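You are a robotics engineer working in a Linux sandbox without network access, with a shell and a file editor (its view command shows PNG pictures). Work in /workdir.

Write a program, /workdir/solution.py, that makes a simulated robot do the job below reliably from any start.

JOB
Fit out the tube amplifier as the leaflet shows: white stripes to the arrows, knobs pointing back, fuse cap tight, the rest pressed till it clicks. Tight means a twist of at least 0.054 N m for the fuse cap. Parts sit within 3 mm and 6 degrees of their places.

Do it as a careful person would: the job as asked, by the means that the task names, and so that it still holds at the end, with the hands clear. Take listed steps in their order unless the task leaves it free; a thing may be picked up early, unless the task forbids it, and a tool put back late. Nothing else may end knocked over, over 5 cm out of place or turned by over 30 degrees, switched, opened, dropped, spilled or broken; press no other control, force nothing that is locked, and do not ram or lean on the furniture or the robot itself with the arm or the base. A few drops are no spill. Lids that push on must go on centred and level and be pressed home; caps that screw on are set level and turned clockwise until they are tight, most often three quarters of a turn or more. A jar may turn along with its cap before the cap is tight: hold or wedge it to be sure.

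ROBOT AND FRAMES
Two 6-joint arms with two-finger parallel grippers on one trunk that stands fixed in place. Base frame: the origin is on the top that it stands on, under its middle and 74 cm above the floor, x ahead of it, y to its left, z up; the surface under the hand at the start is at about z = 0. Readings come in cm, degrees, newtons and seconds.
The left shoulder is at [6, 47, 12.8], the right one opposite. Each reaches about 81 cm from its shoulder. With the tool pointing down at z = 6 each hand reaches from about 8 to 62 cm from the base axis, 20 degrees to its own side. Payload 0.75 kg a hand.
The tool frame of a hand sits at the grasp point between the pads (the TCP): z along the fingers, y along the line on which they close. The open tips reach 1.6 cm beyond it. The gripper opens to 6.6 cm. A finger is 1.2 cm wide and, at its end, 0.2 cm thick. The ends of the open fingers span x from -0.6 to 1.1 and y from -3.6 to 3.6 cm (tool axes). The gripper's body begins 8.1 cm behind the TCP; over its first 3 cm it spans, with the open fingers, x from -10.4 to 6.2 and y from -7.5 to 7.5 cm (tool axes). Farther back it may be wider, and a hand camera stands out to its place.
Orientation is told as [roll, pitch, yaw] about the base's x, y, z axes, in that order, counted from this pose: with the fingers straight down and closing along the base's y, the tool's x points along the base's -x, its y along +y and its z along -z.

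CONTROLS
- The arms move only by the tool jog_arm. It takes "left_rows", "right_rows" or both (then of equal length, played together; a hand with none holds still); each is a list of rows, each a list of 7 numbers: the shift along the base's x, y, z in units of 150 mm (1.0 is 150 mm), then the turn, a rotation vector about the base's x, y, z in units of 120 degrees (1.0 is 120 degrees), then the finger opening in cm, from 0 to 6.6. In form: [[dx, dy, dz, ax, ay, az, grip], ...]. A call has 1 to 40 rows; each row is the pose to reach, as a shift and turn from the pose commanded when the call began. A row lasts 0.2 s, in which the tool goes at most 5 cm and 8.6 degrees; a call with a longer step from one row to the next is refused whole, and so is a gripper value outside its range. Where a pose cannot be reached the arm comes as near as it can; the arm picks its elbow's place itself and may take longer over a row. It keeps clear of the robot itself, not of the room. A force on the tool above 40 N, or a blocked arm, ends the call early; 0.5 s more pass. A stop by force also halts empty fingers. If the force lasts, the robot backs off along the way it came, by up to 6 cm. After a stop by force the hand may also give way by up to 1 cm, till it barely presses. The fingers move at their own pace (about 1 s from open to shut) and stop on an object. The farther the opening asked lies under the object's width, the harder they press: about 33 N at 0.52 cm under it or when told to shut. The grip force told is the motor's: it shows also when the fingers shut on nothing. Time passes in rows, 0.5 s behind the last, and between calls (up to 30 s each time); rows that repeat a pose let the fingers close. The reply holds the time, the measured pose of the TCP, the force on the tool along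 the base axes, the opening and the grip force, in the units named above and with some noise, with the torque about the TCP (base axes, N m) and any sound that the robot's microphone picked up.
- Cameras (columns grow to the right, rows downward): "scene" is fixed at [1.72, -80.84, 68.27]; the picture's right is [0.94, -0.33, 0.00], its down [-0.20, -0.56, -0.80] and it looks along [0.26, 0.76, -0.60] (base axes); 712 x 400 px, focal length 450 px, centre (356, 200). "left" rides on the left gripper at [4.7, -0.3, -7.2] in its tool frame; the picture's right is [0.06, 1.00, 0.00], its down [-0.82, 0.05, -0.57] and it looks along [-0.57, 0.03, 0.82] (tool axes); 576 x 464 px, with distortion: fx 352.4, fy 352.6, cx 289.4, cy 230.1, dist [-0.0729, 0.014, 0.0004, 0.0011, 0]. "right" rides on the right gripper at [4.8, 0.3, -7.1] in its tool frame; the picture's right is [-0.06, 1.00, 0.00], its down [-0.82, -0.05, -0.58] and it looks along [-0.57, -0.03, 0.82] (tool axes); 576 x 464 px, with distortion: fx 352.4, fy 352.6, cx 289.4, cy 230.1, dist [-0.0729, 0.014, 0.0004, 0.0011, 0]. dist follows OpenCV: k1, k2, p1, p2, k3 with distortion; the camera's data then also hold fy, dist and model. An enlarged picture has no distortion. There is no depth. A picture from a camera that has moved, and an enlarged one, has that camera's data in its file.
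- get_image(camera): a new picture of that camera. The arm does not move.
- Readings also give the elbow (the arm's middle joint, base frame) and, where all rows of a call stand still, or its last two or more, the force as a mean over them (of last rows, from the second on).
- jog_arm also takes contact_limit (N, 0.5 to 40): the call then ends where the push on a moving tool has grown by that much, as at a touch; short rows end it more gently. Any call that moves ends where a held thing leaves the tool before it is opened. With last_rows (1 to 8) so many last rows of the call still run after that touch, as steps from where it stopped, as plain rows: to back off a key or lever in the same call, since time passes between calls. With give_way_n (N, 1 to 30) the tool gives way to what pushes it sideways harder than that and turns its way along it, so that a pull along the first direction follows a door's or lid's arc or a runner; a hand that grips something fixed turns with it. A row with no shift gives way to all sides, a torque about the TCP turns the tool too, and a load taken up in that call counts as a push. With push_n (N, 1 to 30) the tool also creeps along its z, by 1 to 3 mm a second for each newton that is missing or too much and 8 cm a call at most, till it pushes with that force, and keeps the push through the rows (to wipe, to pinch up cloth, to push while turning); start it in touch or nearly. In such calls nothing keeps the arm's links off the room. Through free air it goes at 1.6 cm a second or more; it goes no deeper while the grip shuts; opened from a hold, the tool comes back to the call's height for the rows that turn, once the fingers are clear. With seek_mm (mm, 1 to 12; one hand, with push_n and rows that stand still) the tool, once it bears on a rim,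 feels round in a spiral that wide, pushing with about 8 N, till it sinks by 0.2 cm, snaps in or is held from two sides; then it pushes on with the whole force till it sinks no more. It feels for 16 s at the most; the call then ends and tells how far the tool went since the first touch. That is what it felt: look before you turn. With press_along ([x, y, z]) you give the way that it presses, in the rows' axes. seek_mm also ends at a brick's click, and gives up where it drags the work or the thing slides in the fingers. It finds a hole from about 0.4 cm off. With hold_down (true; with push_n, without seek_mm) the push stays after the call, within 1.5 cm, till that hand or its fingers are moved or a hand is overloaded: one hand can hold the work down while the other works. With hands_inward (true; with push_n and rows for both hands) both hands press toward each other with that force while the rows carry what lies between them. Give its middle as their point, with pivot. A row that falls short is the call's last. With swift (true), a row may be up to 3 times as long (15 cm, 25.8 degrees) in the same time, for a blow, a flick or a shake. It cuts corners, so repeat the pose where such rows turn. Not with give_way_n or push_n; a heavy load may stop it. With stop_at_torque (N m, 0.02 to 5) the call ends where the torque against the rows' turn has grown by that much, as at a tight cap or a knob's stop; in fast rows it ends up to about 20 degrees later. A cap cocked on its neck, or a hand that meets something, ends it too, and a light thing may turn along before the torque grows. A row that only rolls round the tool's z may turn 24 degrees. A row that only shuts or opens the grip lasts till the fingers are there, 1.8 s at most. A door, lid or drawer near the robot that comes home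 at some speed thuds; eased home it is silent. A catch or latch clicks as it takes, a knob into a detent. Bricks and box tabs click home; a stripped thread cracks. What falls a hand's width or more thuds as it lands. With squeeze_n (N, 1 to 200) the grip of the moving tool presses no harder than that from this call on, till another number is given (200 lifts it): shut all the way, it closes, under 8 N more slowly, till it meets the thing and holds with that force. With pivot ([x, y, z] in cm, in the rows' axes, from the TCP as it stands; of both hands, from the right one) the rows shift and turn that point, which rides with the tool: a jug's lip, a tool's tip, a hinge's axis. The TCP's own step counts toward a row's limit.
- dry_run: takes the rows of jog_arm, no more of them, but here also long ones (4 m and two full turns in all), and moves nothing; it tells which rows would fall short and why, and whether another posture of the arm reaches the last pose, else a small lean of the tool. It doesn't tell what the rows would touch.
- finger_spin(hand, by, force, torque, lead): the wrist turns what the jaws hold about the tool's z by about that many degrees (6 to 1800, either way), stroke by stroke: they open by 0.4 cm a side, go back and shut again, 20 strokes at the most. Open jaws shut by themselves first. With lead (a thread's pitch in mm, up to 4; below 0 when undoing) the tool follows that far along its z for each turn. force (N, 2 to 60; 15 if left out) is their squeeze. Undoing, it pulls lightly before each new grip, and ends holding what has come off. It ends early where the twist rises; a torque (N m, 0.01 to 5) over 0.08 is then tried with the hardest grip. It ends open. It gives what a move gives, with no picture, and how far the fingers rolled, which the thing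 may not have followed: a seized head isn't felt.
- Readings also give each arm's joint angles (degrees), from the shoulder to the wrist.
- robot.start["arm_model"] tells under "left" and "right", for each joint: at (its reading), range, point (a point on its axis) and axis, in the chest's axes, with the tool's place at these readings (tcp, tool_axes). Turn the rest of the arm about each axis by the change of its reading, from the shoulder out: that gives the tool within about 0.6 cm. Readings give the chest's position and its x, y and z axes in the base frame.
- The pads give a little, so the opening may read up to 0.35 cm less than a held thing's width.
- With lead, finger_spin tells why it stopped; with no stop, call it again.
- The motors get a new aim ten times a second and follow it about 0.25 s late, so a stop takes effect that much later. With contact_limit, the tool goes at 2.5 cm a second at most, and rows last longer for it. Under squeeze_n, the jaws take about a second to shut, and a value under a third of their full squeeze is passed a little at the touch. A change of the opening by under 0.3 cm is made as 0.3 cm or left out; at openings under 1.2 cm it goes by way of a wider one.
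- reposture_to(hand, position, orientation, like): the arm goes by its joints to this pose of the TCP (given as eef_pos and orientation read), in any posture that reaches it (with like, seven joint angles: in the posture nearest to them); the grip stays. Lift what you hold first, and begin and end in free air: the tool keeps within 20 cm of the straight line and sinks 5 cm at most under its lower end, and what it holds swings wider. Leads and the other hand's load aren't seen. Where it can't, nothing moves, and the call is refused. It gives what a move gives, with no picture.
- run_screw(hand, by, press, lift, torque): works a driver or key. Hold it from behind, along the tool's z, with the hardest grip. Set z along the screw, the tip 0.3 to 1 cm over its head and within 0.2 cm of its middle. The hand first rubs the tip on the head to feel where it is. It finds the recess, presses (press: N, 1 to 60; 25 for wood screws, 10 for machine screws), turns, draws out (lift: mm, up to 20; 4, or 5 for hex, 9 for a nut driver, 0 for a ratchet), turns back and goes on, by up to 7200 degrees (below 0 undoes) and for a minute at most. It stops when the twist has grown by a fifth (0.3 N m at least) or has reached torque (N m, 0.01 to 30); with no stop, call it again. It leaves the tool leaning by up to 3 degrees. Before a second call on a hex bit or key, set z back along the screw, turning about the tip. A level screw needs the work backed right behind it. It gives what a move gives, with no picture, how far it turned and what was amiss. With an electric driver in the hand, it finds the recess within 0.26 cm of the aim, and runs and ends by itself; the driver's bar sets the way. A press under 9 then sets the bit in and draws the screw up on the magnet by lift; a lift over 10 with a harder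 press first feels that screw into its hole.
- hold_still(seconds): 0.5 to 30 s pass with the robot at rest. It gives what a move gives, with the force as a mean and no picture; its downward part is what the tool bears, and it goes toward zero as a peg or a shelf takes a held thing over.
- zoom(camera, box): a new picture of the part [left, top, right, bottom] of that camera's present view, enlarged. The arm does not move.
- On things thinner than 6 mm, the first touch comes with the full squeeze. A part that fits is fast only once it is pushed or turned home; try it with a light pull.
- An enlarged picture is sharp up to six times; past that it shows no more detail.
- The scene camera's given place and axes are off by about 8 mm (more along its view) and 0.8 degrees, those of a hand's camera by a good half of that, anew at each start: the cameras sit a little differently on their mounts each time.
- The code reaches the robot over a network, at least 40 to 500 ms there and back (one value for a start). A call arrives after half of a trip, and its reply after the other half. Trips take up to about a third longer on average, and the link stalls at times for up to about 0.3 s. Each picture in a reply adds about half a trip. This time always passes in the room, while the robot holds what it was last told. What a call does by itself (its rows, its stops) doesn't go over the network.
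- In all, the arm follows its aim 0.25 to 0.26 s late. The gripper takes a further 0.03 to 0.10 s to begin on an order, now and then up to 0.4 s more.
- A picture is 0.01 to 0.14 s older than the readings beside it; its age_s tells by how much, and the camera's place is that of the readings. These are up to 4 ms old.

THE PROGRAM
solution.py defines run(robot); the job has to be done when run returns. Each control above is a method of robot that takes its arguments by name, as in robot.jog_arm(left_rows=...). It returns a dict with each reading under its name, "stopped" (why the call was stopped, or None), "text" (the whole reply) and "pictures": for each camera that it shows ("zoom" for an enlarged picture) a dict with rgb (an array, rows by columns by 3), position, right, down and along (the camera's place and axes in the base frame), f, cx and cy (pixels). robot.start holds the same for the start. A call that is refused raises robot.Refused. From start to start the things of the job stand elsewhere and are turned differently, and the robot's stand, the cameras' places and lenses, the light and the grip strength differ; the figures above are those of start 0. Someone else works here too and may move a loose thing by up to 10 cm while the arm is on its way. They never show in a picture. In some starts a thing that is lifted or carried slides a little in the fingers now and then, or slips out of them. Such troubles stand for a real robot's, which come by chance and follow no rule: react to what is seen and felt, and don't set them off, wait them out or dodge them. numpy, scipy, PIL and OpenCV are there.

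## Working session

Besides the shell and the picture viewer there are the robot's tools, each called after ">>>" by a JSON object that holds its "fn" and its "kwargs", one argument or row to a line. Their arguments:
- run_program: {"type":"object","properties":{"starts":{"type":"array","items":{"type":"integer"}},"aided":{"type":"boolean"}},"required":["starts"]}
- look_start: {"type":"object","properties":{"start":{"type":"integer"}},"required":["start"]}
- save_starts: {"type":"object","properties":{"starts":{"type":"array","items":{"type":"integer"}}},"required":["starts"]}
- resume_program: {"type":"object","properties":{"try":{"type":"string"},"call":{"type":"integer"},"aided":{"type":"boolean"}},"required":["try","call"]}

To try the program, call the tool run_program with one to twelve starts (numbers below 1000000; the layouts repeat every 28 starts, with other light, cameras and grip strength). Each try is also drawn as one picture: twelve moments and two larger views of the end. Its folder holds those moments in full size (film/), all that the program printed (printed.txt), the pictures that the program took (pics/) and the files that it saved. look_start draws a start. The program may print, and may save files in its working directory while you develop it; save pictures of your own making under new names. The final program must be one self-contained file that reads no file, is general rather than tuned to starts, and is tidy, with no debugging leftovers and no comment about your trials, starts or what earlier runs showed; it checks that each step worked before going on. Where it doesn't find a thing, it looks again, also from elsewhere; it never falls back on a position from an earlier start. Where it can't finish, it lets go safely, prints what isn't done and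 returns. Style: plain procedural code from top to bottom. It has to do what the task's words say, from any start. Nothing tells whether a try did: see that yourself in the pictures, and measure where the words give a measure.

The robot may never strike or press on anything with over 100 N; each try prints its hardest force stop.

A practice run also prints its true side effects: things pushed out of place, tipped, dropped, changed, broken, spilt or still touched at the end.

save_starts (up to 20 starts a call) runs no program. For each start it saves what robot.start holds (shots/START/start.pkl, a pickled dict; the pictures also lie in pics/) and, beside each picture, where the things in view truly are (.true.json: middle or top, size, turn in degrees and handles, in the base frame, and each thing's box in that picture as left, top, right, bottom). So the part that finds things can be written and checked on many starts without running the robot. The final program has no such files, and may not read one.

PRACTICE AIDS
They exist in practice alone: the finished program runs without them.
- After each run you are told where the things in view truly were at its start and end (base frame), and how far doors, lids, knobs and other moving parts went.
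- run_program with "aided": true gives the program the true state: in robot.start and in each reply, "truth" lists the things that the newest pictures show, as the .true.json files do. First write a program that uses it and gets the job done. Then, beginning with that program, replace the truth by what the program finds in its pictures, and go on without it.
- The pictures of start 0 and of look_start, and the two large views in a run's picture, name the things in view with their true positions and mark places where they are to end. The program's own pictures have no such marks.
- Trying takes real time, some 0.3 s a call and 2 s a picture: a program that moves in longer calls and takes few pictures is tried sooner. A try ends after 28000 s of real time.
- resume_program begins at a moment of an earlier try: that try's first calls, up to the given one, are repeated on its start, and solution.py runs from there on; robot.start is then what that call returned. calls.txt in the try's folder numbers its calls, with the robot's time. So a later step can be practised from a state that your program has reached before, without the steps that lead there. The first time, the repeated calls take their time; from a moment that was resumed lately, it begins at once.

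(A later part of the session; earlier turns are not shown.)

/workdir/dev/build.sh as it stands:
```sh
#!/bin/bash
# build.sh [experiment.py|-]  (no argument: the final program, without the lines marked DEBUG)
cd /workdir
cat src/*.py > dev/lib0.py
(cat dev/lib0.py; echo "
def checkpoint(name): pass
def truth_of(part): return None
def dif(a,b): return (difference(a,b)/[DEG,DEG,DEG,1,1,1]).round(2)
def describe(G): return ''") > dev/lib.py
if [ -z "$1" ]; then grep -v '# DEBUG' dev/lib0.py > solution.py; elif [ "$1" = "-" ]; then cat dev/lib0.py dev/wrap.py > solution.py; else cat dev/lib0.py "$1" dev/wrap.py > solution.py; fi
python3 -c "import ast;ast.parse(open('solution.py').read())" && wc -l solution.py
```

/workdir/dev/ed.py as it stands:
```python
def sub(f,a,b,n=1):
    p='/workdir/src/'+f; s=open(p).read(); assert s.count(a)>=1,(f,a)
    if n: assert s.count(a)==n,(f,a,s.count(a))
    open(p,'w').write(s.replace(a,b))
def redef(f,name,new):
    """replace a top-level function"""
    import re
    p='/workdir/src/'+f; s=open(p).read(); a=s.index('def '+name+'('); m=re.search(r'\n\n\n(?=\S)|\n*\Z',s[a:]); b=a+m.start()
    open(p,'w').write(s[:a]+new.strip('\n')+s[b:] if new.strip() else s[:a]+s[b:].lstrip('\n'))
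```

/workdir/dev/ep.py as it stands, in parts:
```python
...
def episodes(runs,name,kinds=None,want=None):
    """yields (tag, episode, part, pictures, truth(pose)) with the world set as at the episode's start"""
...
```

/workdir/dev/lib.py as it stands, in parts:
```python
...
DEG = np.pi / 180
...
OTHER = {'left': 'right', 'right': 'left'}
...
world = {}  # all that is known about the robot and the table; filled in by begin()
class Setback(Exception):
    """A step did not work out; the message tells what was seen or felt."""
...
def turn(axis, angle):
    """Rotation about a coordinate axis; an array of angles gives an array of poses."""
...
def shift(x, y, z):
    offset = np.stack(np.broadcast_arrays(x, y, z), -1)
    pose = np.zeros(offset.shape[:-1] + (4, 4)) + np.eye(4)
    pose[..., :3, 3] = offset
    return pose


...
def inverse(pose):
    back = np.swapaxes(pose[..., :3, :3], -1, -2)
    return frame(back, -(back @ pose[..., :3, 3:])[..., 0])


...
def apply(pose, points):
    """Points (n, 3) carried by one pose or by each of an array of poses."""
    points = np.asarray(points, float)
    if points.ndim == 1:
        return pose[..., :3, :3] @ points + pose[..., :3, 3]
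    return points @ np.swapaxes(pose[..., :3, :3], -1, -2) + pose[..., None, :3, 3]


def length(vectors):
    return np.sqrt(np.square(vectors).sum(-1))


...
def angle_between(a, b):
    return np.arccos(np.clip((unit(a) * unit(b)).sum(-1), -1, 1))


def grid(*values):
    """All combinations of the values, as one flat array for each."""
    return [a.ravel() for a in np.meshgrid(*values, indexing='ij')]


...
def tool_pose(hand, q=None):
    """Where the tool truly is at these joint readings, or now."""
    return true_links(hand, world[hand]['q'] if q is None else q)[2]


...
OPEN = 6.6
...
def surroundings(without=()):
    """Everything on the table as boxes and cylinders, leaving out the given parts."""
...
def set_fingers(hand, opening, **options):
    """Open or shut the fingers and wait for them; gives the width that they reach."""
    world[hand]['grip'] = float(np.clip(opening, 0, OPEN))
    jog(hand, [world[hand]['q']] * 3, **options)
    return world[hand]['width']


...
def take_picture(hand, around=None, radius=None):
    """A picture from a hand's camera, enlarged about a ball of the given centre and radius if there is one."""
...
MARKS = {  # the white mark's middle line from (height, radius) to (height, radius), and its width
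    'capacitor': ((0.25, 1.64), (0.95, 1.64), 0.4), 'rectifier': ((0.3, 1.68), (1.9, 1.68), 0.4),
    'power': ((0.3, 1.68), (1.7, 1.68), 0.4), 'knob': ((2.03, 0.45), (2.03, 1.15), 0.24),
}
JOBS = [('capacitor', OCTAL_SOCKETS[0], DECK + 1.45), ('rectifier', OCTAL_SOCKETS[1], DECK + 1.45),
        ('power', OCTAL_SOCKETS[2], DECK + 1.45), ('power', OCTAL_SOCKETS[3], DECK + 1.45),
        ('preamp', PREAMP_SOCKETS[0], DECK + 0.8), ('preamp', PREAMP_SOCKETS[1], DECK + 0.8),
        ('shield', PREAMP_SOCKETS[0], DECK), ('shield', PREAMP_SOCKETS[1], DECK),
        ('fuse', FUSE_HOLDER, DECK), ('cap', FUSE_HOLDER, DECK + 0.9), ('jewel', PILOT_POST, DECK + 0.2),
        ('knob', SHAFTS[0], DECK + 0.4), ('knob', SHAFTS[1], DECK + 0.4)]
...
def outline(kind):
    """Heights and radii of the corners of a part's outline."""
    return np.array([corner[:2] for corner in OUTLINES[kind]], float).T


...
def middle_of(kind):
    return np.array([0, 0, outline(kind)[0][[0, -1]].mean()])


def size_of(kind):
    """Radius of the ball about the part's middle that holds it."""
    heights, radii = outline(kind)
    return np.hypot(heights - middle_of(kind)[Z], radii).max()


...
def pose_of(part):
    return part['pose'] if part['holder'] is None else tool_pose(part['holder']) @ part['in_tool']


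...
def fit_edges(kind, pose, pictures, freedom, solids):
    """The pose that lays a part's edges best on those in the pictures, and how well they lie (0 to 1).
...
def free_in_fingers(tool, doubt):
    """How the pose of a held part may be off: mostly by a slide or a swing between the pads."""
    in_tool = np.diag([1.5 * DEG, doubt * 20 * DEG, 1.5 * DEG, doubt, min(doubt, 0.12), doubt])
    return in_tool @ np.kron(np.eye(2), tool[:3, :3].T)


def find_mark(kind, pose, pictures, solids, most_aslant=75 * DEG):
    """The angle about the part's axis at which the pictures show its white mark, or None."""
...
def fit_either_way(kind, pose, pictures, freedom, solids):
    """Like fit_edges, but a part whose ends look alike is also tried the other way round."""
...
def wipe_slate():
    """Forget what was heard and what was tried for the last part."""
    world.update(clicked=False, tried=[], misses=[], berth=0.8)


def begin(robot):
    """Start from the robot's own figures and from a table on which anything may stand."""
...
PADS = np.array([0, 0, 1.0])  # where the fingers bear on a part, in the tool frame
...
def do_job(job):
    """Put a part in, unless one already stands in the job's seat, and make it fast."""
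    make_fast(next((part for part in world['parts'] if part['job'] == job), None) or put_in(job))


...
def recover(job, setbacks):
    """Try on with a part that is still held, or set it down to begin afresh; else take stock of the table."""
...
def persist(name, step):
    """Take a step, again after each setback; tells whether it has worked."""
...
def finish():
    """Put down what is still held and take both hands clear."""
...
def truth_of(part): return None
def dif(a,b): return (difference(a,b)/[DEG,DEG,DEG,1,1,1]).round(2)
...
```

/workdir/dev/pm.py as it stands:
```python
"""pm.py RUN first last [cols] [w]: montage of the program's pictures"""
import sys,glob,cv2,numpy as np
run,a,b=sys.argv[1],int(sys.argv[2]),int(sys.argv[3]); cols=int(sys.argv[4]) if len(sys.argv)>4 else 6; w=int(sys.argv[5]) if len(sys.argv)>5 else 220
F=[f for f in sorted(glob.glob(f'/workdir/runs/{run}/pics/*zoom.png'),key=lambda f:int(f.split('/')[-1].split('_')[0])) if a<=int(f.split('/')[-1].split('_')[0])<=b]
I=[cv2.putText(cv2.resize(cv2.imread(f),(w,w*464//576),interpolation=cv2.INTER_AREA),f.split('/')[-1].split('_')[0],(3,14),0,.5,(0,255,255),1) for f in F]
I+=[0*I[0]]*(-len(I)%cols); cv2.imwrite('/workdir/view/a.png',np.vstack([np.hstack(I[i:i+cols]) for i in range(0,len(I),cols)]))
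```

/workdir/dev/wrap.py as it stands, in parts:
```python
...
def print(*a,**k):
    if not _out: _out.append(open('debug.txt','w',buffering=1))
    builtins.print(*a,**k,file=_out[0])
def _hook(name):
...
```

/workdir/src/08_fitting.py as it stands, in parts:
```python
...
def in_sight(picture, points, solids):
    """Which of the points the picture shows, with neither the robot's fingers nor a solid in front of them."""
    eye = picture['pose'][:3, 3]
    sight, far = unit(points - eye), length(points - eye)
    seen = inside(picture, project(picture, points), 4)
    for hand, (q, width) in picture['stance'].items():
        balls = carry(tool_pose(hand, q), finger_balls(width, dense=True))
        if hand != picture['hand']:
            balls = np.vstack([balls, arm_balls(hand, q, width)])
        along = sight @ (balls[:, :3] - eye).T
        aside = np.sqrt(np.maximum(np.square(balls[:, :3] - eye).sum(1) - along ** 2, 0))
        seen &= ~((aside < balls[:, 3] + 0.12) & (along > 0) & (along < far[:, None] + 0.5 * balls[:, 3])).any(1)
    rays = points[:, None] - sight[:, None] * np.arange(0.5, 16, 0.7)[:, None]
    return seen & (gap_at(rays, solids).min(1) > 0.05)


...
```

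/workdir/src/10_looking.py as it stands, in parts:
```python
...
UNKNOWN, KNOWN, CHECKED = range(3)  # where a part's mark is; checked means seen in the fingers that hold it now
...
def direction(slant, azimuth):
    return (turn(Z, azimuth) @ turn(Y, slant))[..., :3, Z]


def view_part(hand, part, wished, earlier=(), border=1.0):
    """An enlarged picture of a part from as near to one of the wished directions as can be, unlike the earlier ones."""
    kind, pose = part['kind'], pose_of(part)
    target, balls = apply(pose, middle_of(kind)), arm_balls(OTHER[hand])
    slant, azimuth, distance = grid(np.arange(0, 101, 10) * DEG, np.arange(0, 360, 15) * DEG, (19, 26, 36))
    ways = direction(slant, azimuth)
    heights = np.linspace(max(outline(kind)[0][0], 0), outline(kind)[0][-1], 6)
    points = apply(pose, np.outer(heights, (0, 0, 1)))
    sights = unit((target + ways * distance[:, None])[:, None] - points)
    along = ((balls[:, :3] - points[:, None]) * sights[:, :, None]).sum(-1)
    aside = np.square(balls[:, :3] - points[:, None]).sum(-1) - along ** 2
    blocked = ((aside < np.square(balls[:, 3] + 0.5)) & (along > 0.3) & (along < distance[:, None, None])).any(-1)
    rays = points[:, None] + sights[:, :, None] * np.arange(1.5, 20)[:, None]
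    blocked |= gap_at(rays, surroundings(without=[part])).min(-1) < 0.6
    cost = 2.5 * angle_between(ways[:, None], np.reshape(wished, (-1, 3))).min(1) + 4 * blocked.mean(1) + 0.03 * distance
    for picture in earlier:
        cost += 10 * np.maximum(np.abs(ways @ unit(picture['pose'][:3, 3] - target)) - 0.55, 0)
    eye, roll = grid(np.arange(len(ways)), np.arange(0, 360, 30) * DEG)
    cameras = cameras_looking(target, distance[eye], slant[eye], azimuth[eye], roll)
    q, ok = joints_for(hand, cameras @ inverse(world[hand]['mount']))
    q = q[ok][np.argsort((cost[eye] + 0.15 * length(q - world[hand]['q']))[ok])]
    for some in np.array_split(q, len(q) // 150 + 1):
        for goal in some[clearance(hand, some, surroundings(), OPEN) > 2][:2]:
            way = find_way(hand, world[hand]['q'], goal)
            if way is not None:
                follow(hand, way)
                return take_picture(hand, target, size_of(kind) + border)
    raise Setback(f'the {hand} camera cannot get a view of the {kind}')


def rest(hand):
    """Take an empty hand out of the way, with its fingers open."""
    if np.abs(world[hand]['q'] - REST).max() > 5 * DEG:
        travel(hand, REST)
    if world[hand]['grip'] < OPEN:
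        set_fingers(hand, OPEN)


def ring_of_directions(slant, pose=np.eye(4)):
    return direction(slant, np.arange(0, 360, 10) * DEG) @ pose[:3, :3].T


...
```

View /workdir/view/a.png

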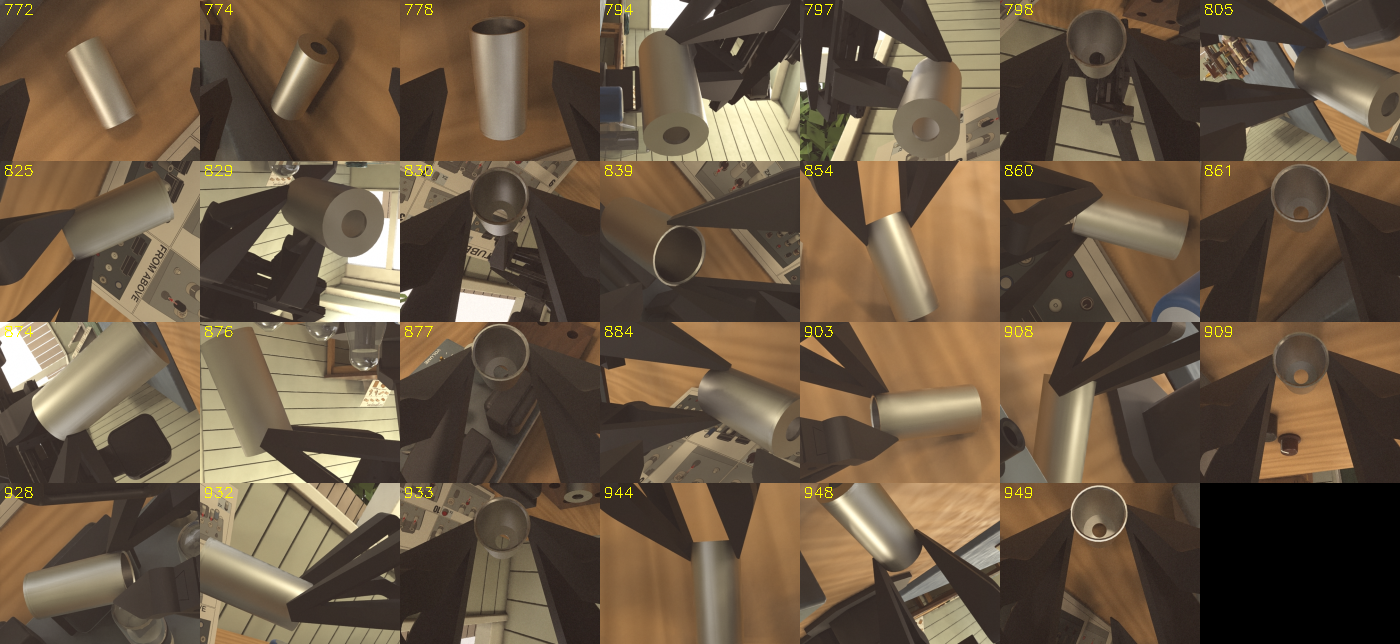

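```bash
cd /workdir/dev; cat > t114.py <<'EOF'
from ep import *
import time
def slipped(kind,tool,in_tool,ds=20,dz=1.3):
    swing,slide=grid(np.arange(-80,81,ds)*DEG,np.arange(-2,3)*dz)
    poses=shift(*PADS)@turn(Y,swing)@shift(*-PADS)@in_tool@shift(0,0,slide)
    h=apply(inverse(poses),PADS)[:,Z]; H=outline(kind)[0]
    return tool@poses[(h>-0.6)&(h<H[-1]+0.6)]
rng=np.random.default_rng(1)
for tag,e,part,P,truth in episodes('053_start260','measure_held'):
    if e['error']: continue
    kind=part['kind']; after=e['after'][e['index'][0]]; holder=part['holder']; tool=tool_pose(holder,P[-1]['stance'][holder][0])
    for p in P: p['pose']=tool@inverse(tool_pose(holder,p['stance'][holder][0]))@p['pose']
    true=tool@after['in_tool']; S=surroundings()
    sw,sl=rng.uniform(-70,70),rng.uniform(-2,2)*min(1,size_of(kind)/3); dz=rng.uniform(-.5,.5)
    wrong=shift(0,0,dz)@shift(*PADS)@turn(Y,sw*DEG)@shift(*-PADS)@after['in_tool']@shift(0,0,sl)
    t=time.process_time()
    G=slipped(kind,tool,wrong)
    fits=[fit_edges(kind,g,P,free_in_fingers(tool,.5),S) for g in G]
    pose,fit=max(fits,key=lambda f:f[1])
    t=time.process_time()-t
    pose,fit2=fit_either_way(kind,pose,P,free_in_fingers(tool,.25),S)
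    ok=[f[1] for f in fits if length(apply(f[0],middle_of(kind))-apply(true,middle_of(kind)))<.25 and abs(f[0][:3,2]@true[:3,2])>.995]
    bad=[f[1] for f in fits if not(length(apply(f[0],middle_of(kind))-apply(true,middle_of(kind)))<.6 and abs(f[0][:3,2]@true[:3,2])>.98)]
    print(tag,kind,f'sw{sw:.0f} sl{sl:.1f} n{len(G)} t{t:.1f} fit {fit:.2f} {fit2:.2f} ok{len(ok)} bad{max(bad):.2f} err {length(apply(pose,middle_of(kind))-apply(true,middle_of(kind))):.2f} {angle_between(pose[:3,2],true[:3,2])/DEG:.1f}',flush=True)
EOF
OMP_NUM_THREADS=1 timeout 570 python3 t114.py
```

```text
053/260:102 capacitor sw2 sl1.8 n27 t6.2 fit 0.76 0.76 ok4 bad0.55 err 0.01 0.2
053/260:130 capacitor sw63 sl-0.8 n27 t5.6 fit 0.73 0.73 ok5 bad0.53 err 0.14 2.4
053/260:178 rectifier sw46 sl-0.4 n45 t8.8 fit 0.72 0.72 ok4 bad0.55 err 0.06 0.2
053/260:210 rectifier sw-66 sl1.0 n45 t8.3 fit 0.74 0.74 ok4 bad0.58 err 0.01 0.1
053/260:259 power sw-24 sl1.2 n27 t3.8 fit 0.68 0.69 ok2 bad0.54 err 0.01 0.2
053/260:284 power sw-7 sl-1.5 n36 t6.1 fit 0.67 0.67 ok2 bad0.55 err 0.01 0.0
053/260:346 power sw-42 sl-1.0 n36 t5.0 fit 0.67 0.66 ok4 bad0.55 err 0.01 0.1
053/260:376 power sw-31 sl-0.1 n36 t6.5 fit 0.67 0.68 ok4 bad0.58 err 0.02 0.4
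053/260:390 power sw65 sl0.9 n45 t8.0 fit 0.69 0.69 ok3 bad0.57 err 0.02 0.2
053/260:402 power sw-31 sl-1.4 n27 t5.2 fit 0.68 0.67 ok4 bad0.55 err 0.01 0.1
053/260:454 preamp sw2 sl-1.5 n36 t6.2 fit 0.70 0.70 ok3 bad0.59 err 0.02 0.6
053/260:501 preamp sw39 sl0.4 n36 t6.1 fit 0.68 0.67 ok4 bad0.57 err 0.02 1.2
053/260:532 preamp sw-64 sl0.1 n36 t6.2 fit 0.75 0.75 ok3 bad0.60 err 0.01 0.2
053/260:580 shield sw-61 sl0.6 n36 t7.2 fit 0.66 0.63 ok3 bad0.53 err 0.12 0.4
053/260:641 shield sw13 sl-1.0 n36 t6.8 fit 0.78 0.77 ok4 bad0.54 err 0.01 0.3
053/260:670 shield sw1 sl0.0 n36 t6.3 fit 0.65 0.65 ok5 bad0.53 err 0.02 0.1
053/260:724 fuse sw-49 sl0.7 n36 t5.4 fit 0.71 0.73 ok0 bad0.71 err 2.53 3.1
053/260:783 cap sw40 sl-0.7 n27 t5.2 fit 0.76 0.76 ok5 bad0.64 err 0.02 1.1
053/260:1058 jewel sw-43 sl-0.7 n27 t5.7 fit 0.79 0.79 ok3 bad0.59 err 0.01 1.3
053/260:1109 knob sw51 sl0.9 n18 t2.5 fit 0.73 0.74 ok3 bad0.64 err 0.01 1.2
053/260:1170 knob sw-32 sl-1.2 n18 t2.8 fit 0.81 0.81 ok3 bad0.61 err 0.01 1.1
```

```bash
cd /workdir/dev; cat > /tmp/p1.py <<'EOF'
from ed import *
redef('10_looking.py','measure_held','''def photograph_held(part):
    """Close pictures of a held part, two from the free hand and one from its own, as if taken all at once."""
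    kind, holder, pose = part['kind'], part['holder'], pose_of(part)
    hand, slant = OTHER[holder], (45 if kind == 'knob' else 80) * DEG
    if world[hand]['grip'] < OPEN:
        set_fingers(hand, OPEN)
    beside_mark = direction(slant, np.array([-35, 35]) * DEG) @ pose[:3, :3].T
    pictures = [view_part(hand, part, beside_mark if kind in MARKS else ring_of_directions(slant, pose))]
    pictures.append(view_part(hand, part, ring_of_directions(slant, pose), pictures))
    pictures.append(take_picture(holder, apply(pose, middle_of(kind)), size_of(kind) + 1))
    rest(hand)
    for picture in pictures:
        picture['pose'] = tool_pose(holder) @ inverse(tool_pose(holder, picture['stance'][holder][0])) @ picture['pose']
    return pictures


def slipped_poses(part):
    """The poses to which a held part can have swung and slid without leaving the pads."""
    swing, slide = grid(np.arange(-80, 81, 20) * DEG, np.arange(-2, 3) * min(1.3, 0.4 * size_of(part['kind'])))
    in_tool = shift(*PADS) @ turn(Y, swing) @ shift(*-PADS) @ part['in_tool'] @ shift(0, 0, slide)
    held_at = apply(inverse(in_tool), PADS)[:, Z]
    return tool_pose(part['holder']) @ in_tool[(held_at > -0.6) & (held_at < outline(part['kind'])[0][-1] + 0.6)]


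def fit_held(part, pictures, solids):
    """The pose in which pictures show a held part: about where it was or, if that fits badly, wherever it has slipped."""
    kind, tool = part['kind'], tool_pose(part['holder'])
    for doubt in (0.25, 0.25, 0.6):
        pose, fit = fit_either_way(kind, pose_of(part), pictures, free_in_fingers(tool, doubt), solids)
        if fit > 0.62:
            return pose
    fits = [fit_edges(kind, guess, pictures, free_in_fingers(tool, 0.5), solids) for guess in slipped_poses(part)]
    slipped, better_fit = max(fits, key=lambda one: one[1])
    print('  wide', round(fit, 2), round(better_fit, 2), dif(pose, slipped))  # DEBUG
    if better_fit > fit + 0.04:
        pose, fit = fit_either_way(kind, slipped, pictures, free_in_fingers(tool, 0.25), solids)
    if fit < 0.4:
        raise Setback(f'the {kind} is not to be made out in the fingers')
    return pose


def measure_held(part):
    """Note how a held part sits in the fingers; one that has slipped far is looked at again where it is now."""
    kind, solids = part['kind'], surroundings()
    for _ in range(3):
        pictures, thought = photograph_held(part), pose_of(part)
        pose = fit_held(part, pictures, solids)
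        angle = find_mark(kind, pose, pictures, solids, 60 * DEG) if kind in MARKS else None
        part['in_tool'] = inverse(tool_pose(part['holder'])) @ pose @ turn(Z, angle or 0)
        part['mark'] = part['mark'] if angle is None else CHECKED
        print('  held', angle and round(angle / DEG, 1), dif(thought, pose), truth_of(part))  # DEBUG
        if length(apply(pose, middle_of(kind)) - apply(thought, middle_of(kind))) < 1.2:
            break
''')
EOF
cat ed.py; PYTHONPATH=. python3 /tmp/p1.py; cd ..; dev/build.sh; python3 dev/lint.py; rm -f view/a.png; cat runs/052_start268/printed.txt; grep -c . runs/052_start268/calls.txt; ls runs/052_start268/pics | grep zoom.png | sed 's/_zoom.png//' | sort -n | tr '\n' ' '
```

```text
def sub(f,a,b,n=1):
    p='/workdir/src/'+f; s=open(p).read(); assert s.count(a)>=1,(f,a)
    if n: assert s.count(a)==n,(f,a,s.count(a))
    open(p,'w').write(s.replace(a,b))
def redef(f,name,new):
    """replace a top-level function"""
    import re
    p='/workdir/src/'+f; s=open(p).read(); a=s.index('def '+name+'('); m=re.search(r'\n\n\n(?=\S)|\n*\Z',s[a:]); b=a+m.start()
    open(p,'w').write(s[:a]+new.strip('\n')+s[b:] if new.strip() else s[:a]+s[b:].lstrip('\n'))
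2575 solution.py
unused top {'run'}
{'passes', 'chassis', 'clicked', 'lost', 'leaflet', 'grasps', 'calibrated', 'berth', 'parts', 'block', 'misses', 'marks', 'in_vain', 'fixtures', 'tried', 'back', 'robot'}
long lines >130: 0 >120: 26 max 124 prints ["print(f'{name}: {setback}')", "print('Not done: ' + ', '.join(kind for kind, _, _ in left_t"]
no docstring 35 of 211
shield: the shield stops 0.6 cm from its seat
shield: the shield stops 0.7 cm from its seat
shield: there is no place to set the shield down
All parts are fitted.
1368
104 106 111 114 131 133 134 142 160 165 166 191 194 197 209 216 217 225 247 251 252 279 281 284 288 291 302 307 308 315 335 339 340 364 366 370 374 386 388 389 396 416 421 422 428 432 433 440 444 445 467 469 476 491 496 497 518 521 525 542 545 546 553 574 580 581 607 610 617 631 634 635 675 677 681 696 700 701 709 728 733 734 770 775 776 796 799 800 834 840 841 869 874 875 908 913 914 924 928 949 951 955 970 974 975 998 1000 1002 1006 1009 1022 1025 1026 1248 1250 1252 1254 1258 1270 1275 1276 1295 1297 1300 1317 1324 1325 1352 1354 1357 1359 1362 1379 1385 1386 1413 1415 1418 1422 1424 1428 1430 1434 1436 1438 
```

```bash
cd /workdir; rm -f view/a.png; python3 dev/pm.py 052_start268 675 930 7 200; sed -n '690,925p' runs/052_start268/calls.txt | cut -c1-150 | grep -v "jog_arm *$" | head -20
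```

```text
707 1767.7 s zoom
712 1784.9 s zoom
713 1785.1 s zoom
722 1813.9 s get_image
725 1819.0 s get_image
732 1845.2 s zoom
735 1853.6 s zoom
736 1853.8 s zoom
770 1912.8 s zoom
776 1930.7 s zoom
777 1930.8 s zoom
786 1960.0 s get_image
788 1962.8 s get_image
796 1988.7 s get_image
798 1991.5 s get_image
804 2015.4 s zoom
809 2028.7 s zoom
810 2029.1 s zoom
842 2086.4 s zoom
847 2100.8 s zoom
```

View /workdir/view/a.png

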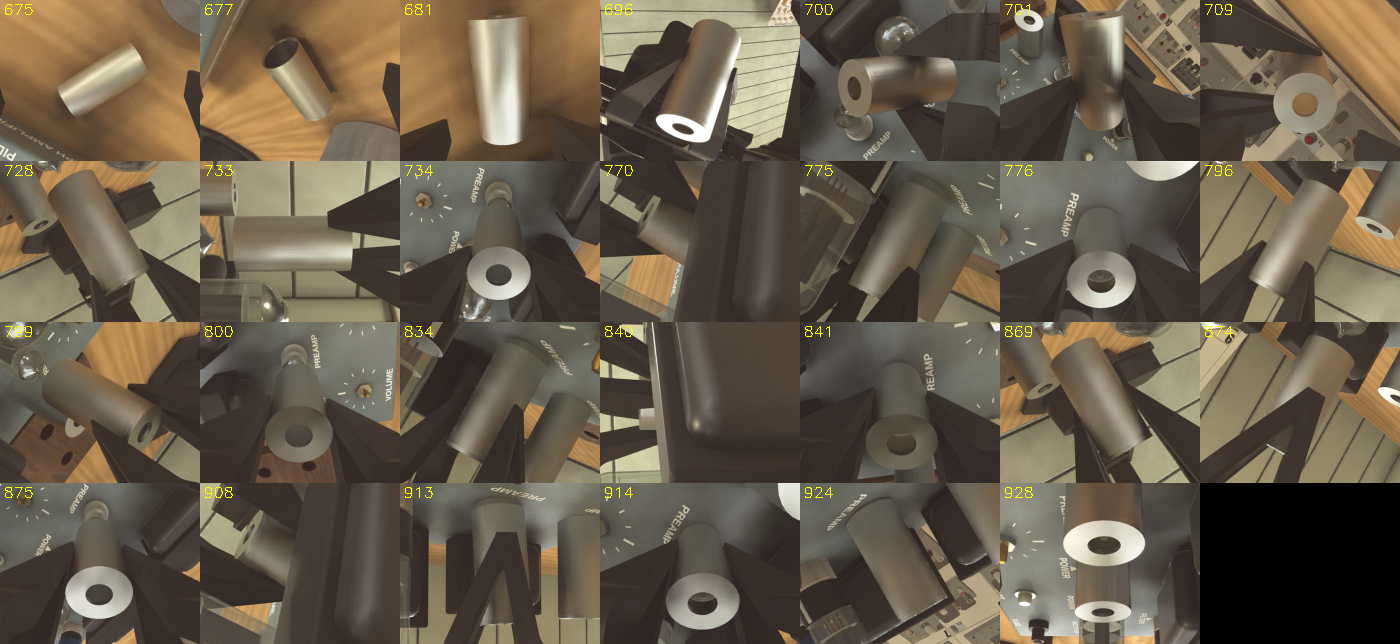

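```bash
cd /workdir/dev; cat > /tmp/p2.py <<'EOF'
from ed import *
sub('10_looking.py',"""    rays = points[:, None] + sights[:, :, None] * np.arange(1.5, 20)[:, None]
""","""    rays = points[:, None] + sights[:, :, None] * np.linspace(1.5, distance - 2, 24).T[:, None, :, None]
""")
sub('08_fitting.py',"""np.arange(0.5, 16, 0.7)[:, None]""","""np.arange(0.5, far.max(initial=5) - 3, 0.7)[:, None]""")
EOF
PYTHONPATH=. python3 /tmp/p2.py; grep -n "in_sight(" ../src/*.py; cat e22.py; sed -n 1,163p ../src/09_setup.py
```

```text
../src/08_fitting.py:43:def in_sight(picture, points, solids):
../src/08_fitting.py:63:    seen = in_sight(picture, points, solids)
../src/08_fitting.py:130:        facing *= in_sight(picture, points[:, 3, 2], solids)
../src/08_fitting.py:176:        if facing > 0.3 and in_sight(picture, rings[1], standing_solids()).mean() > 0.8:
def experiment(robot):
    real=pick_up; done=set(); rng=np.random.default_rng(int(abs(robot.start['left_eef_pos'][0])*100))
    def dropping(part,*a):
        real(part,*a); kind,hand=part['kind'],part['holder']
        if kind in done or part is not choose_part(kind): return
        done.add(kind); deck=rng.uniform()<(0.75 if kind not in('fuse','jewel') else .3)
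        if deck:
            place=apply(world['chassis'],np.c_[rng.uniform(-12,12,600),rng.uniform(-7,2,600),rng.uniform(12,19,600)])
            poses=frame(Rotation.random(600,rng).as_matrix(),place)@shift(*-middle_of(kind))
            q,ok=joints_for(hand,poses@inverse(part['in_tool'])); q=q[ok&(joint_margin(q)>5*DEG)]
            q=q[clearance(hand,q,surroundings(),load=load_of(hand),other=False)>2]
            if len(q): travel(hand,q[0])
        elif kind=='fuse': glide(hand,shift(1.5,-1,0)@tool_pose(hand))
        print('DROP',kind,'deck'*deck,apply(pose_of(part),middle_of(kind))); forget(part); set_fingers(hand,OPEN)
        raise Setback('dropped')
    globals()['pick_up']=dropping
    global persist
    old=persist
    def patient(name,step):
        ok=old(name,step)
        if not ok and name in OUTLINES:
            print('GAVE UP',name)
            for p in held_parts(): old('down',lambda n:set_down(p))
            return True
        return ok
    persist=patient
    RUN(robot)
RUN=run
# ---------------------------------------------------------------- getting ready

OVERVIEW = np.array([(24, 42), (46, 36), (46, 10), (26, 20), (26, 2), (6, 4), (8, 22), (16, 32)])  # the left camera's aims
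CHASSIS_VIEWS = 8  # pictures for calibrating each arm


def wipe_slate():
    """Forget what was heard and what was tried for the last part."""
    world.update(clicked=False, tried=[], misses=[], berth=0.8)


def begin(robot):
    """Start from the robot's own figures and from a table on which anything may stand."""
    world.clear()
    world.update(robot=robot, parts=[], calibrated=False, back=62, grasps={}, passes={}, marks=deck_marks(draw_deck()))
    world.update(lost={}, in_vain={kind: [] for kind in OUTLINES})
    wipe_slate()
    world['fixtures'] = [box(shift(32, 0, 7), (26, 45, 7)), leaflet_solid(shift(40, 0, 0), 45)]
    for hand in HANDS:
        world[hand] = dict(base=np.eye(4), fingers=np.eye(4), offset=np.zeros(6), lead=np.zeros(6), strain=np.zeros(6),
                           told_shift=np.zeros(3), grip=OPEN, trail=[], lens=robot.start['pictures'][hand])
    take_readings(robot.start)
    for hand in HANDS:
        arm = world[hand]
        arm['mount'] = arm['told_mount'] = inverse(tool_pose(hand)) @ told_camera_pose(arm['lens'])


def leaflet_solid(foot, half_width):
    """The leaning leaflet, from the pose of its lower edge (x pointing away from the robot)."""
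    return box(foot @ turn(Y, LEAFLET_LEAN) @ shift(1, 0, 15), (1, half_width, 15.5))


def look_down_on(hand, target, distance):
    """Bring a hand's camera over a place, as squarely as it can; tells whether it could."""
    slant, azimuth, roll, nearer = grid(np.arange(0, 41, 10) * DEG, np.arange(0, 360, 45) * DEG,
                                        np.arange(0, 360, 20) * DEG, (0, 7))
    index, q = viewpoints(hand, cameras_looking(target, distance - nearer, slant, azimuth, roll))
    if len(index) > 0:
        travel(hand, q[np.argmin(8 * slant[index] + 0.5 * nearer[index] + length(q - world[hand]['q']) + length(q - REST))])
    return len(index) > 0


def photograph_table(scatter):
    """Pictures of the whole table, and of where parts got away; `scatter` moves the viewpoints, for another look."""
    pictures = []
    for hand in HANDS:
        rest(hand)
    for hand, side in zip(HANDS, (1, -1)):
        aims = [((x, side * y, 0), 37) for x, y in OVERVIEW + RANDOM.uniform(-scatter, scatter, OVERVIEW.shape)]
        for target, distance in aims + [(place, 27) for place in world['lost'].values() if side * place[Y] > -15]:
            if look_down_on(hand, target, distance):
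                pictures.append(take_picture(hand))
        rest(hand)
    return pictures


def photograph_chassis(hand):
    """Pictures of the deck in postures that differ as much as they can."""
    slant, azimuth, roll, distance = RANDOM.uniform((0, 0, 0, 22), (52 * DEG, 2 * np.pi, 2 * np.pi, 36), (4000, 4)).T
    target = apply(world['chassis'], (0, -3, DECK))
    cameras = cameras_looking(target, distance, slant, azimuth, roll)
    cameras = cameras[apply(inverse(world['chassis']), cameras[:, :3, 3])[:, Y] < 8]
    q = viewpoints(hand, cameras, margin=3)[1]
    q = q[(joint_margin(q) > 6 * DEG) & (q[:, 4] > 25 * DEG) & (q[:, 1] > -42 * DEG)]  # leaning back, an arm has slack
    if len(q) < CHASSIS_VIEWS:
        raise Setback(f'the {hand} camera cannot get round the chassis')
    weights, chosen = np.array([3, 2, 1.5, 1, 1.5, 0.7]), [q[0]]
    while len(chosen) < CHASSIS_VIEWS:
        chosen.append(q[length((q[:, None] - chosen) * weights).min(1).argmax()])
    pictures = []
    while chosen:
        travel(hand, chosen.pop(length(np.array(chosen) - world[hand]['q']).argmin()))
        pictures.append(take_picture(hand))
    travel(hand, REST)
    return pictures


def sightings_in(pictures):
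    """Each picture that shows marks of the deck, with their places and their pixels."""
    found = [(picture, read_marks(picture, inverse(world['chassis']) @ picture['pose'])) for picture in pictures]
    return [(picture, marks[1], marks[2]) for picture, marks in found if marks is not None]


def follow_chassis():
    """Look whether the chassis has been shifted, and move it and the parts on it to where it is; gives the pictures."""
    pictures, before = [], world['chassis']
    for hand in HANDS:
        if load_of(hand) is None:
            for along in (-7, 7):
                if look_down_on(hand, apply(before, (along, -7, DECK)), 28):
                    pictures.append(take_picture(hand))
            rest(hand)
    if not sightings_in(pictures) and (found := find_chassis(pictures)) is not None:
        world['chassis'] = found
    sightings, rough = sightings_in(pictures), world['chassis']

    def moved(step):
        return rough @ shift(step[X], step[Y], 0) @ turn(Z, 3 * DEG * step[Z])

    def residuals(step):
        misses = [project(picture, apply(moved(step), places)) - pixels for picture, places, pixels in sightings]
        return np.concatenate(misses).ravel()

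    world['chassis'] = moved(solve(residuals, 3)[0]) if sightings else before
    print('  chassis', [len(places) for _, places, _ in sightings], dif(before, world['chassis']))  # DEBUG
    for part in world['parts']:
        if part['job']:
            part['pose'] = world['chassis'] @ inverse(before) @ part['pose']
    return pictures


def find_fingertips(hand, pictures):
    """Move the hand's tool frame to where its camera shows the middle between the open fingers."""
    arm = world[hand]
    image = np.percentile([picture['rgb'].mean(2) for picture in pictures], 75, axis=0).astype(np.float32)

    def edge(x, y, places, way):
        points = np.stack(np.broadcast_arrays(x, y, FINGER_TIP), -1)
        light = cv2.GaussianBlur(sample(image, project(arm['lens'], points, arm['mount'])).mean(1), (0, 0), 3).ravel()
        return places[(way * np.gradient(light)).argmax()]

    xs, ys, tips = np.arange(0.3, 1.4, 0.01), np.arange(2.8, 3.8, 0.01), []
    for side in (-1, 1):
        y = side * edge(np.linspace(0.25, 0.5, 6), side * ys[:, None], ys, -1)
        tips.append((edge(xs[:, None], y + side * np.linspace(0.1, 0.25, 6), xs, 1) - 0.7, y, 0))
    arm['fingers'] = shift(*np.mean(tips, 0))
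    arm['mount'] = inverse(arm['fingers']) @ arm['mount']


def relate_camera(hand, pictures):
    """Split the told places of a hand's camera into a mount on the tool and a fixed shift in the base frame."""
    tools = links(hand, np.array([picture['read'] for picture in pictures]))[2]
    places = np.array([picture['position'] for picture in pictures]) - tools[:, :3, 3]
    system = np.vstack([np.c_[tool[:3, :3], np.eye(3)] for tool in tools] + [0.15 * np.eye(6)[3:]])
    values = np.linalg.lstsq(system, np.r_[places.ravel(), 0, 0, 0], rcond=None)[0]
    world[hand]['told_mount'][:3, 3], world[hand]['told_shift'] = values[:3], values[3:]


def calibrate_on_chassis(overview):
    """Find the chassis and calibrate both arms on it; the overview pictures get their true poses."""
    world['chassis'] = find_chassis(overview)
    if world['chassis'] is None:
        raise Setback('the chassis is not to be seen')
    pictures = photograph_chassis('left') + photograph_chassis('right') + overview
    by_hand = {hand: [picture for picture in pictures if picture['hand'] == hand] for hand in HANDS}
    for hand in HANDS:
        relate_camera(hand, by_hand[hand])
    for calibrating in (True, True, False):
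        for picture in pictures:
            place_picture(picture)
        if calibrating:
            sightings = sightings_in(pictures)
            misfit = calibrate(sightings)
    if misfit > 0.8 or min(sum(picture['hand'] == hand for picture, _, _ in sightings) for hand in HANDS) < 6:
        raise Setback('the pictures of the chassis do not fit together')
    world['calibrated'] = True
    for hand in HANDS:
        find_fingertips(hand, by_hand[hand])
        learn_wood(hand, overview)
        print(hand, world[hand]['told_mount'][:3, 3], world[hand]['told_shift'], world[hand]['fingers'][:3, 3])  # DEBUG
    print(f'calibrated on {len(sightings)} pictures to {misfit:.2f} px')  # DEBUG
```

```bash
cd /workdir/dev; cat > e25.py <<'EOF'
def survey_knob(part):
    holder,pose=part['holder'],pose_of(part); hand=OTHER[holder]; set_fingers(hand,OPEN)
    for s,a in((45,0),(45,180),(45,35),(45,-35),(45,90),(45,-90),(70,0)):
        try: view_part(hand,part,direction(s*DEG,a*DEG)@pose[:3,:3].T)
        except Setback: pass
    take_picture(holder,apply(pose,middle_of('knob')),size_of('knob')+1); rest(hand)
def experiment(robot):
    begin(robot); _hook('survey_knob'); real=bring_over
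    def more(part,job):
        seat=real(part,job); survey_knob(part); return seat
    globals()['bring_over']=more
    if persist('getting ready',get_ready):
        for job in JOBS[-2:]:
            def next_job(setbacks):
                if setbacks: recover(job,setbacks)
                do_job(job)
            persist('knob',next_job); wipe_slate()
    persist('letting go',lambda _:finish())
EOF
cd ..; dev/build.sh dev/e25.py
```

```text
2715 solution.py
```

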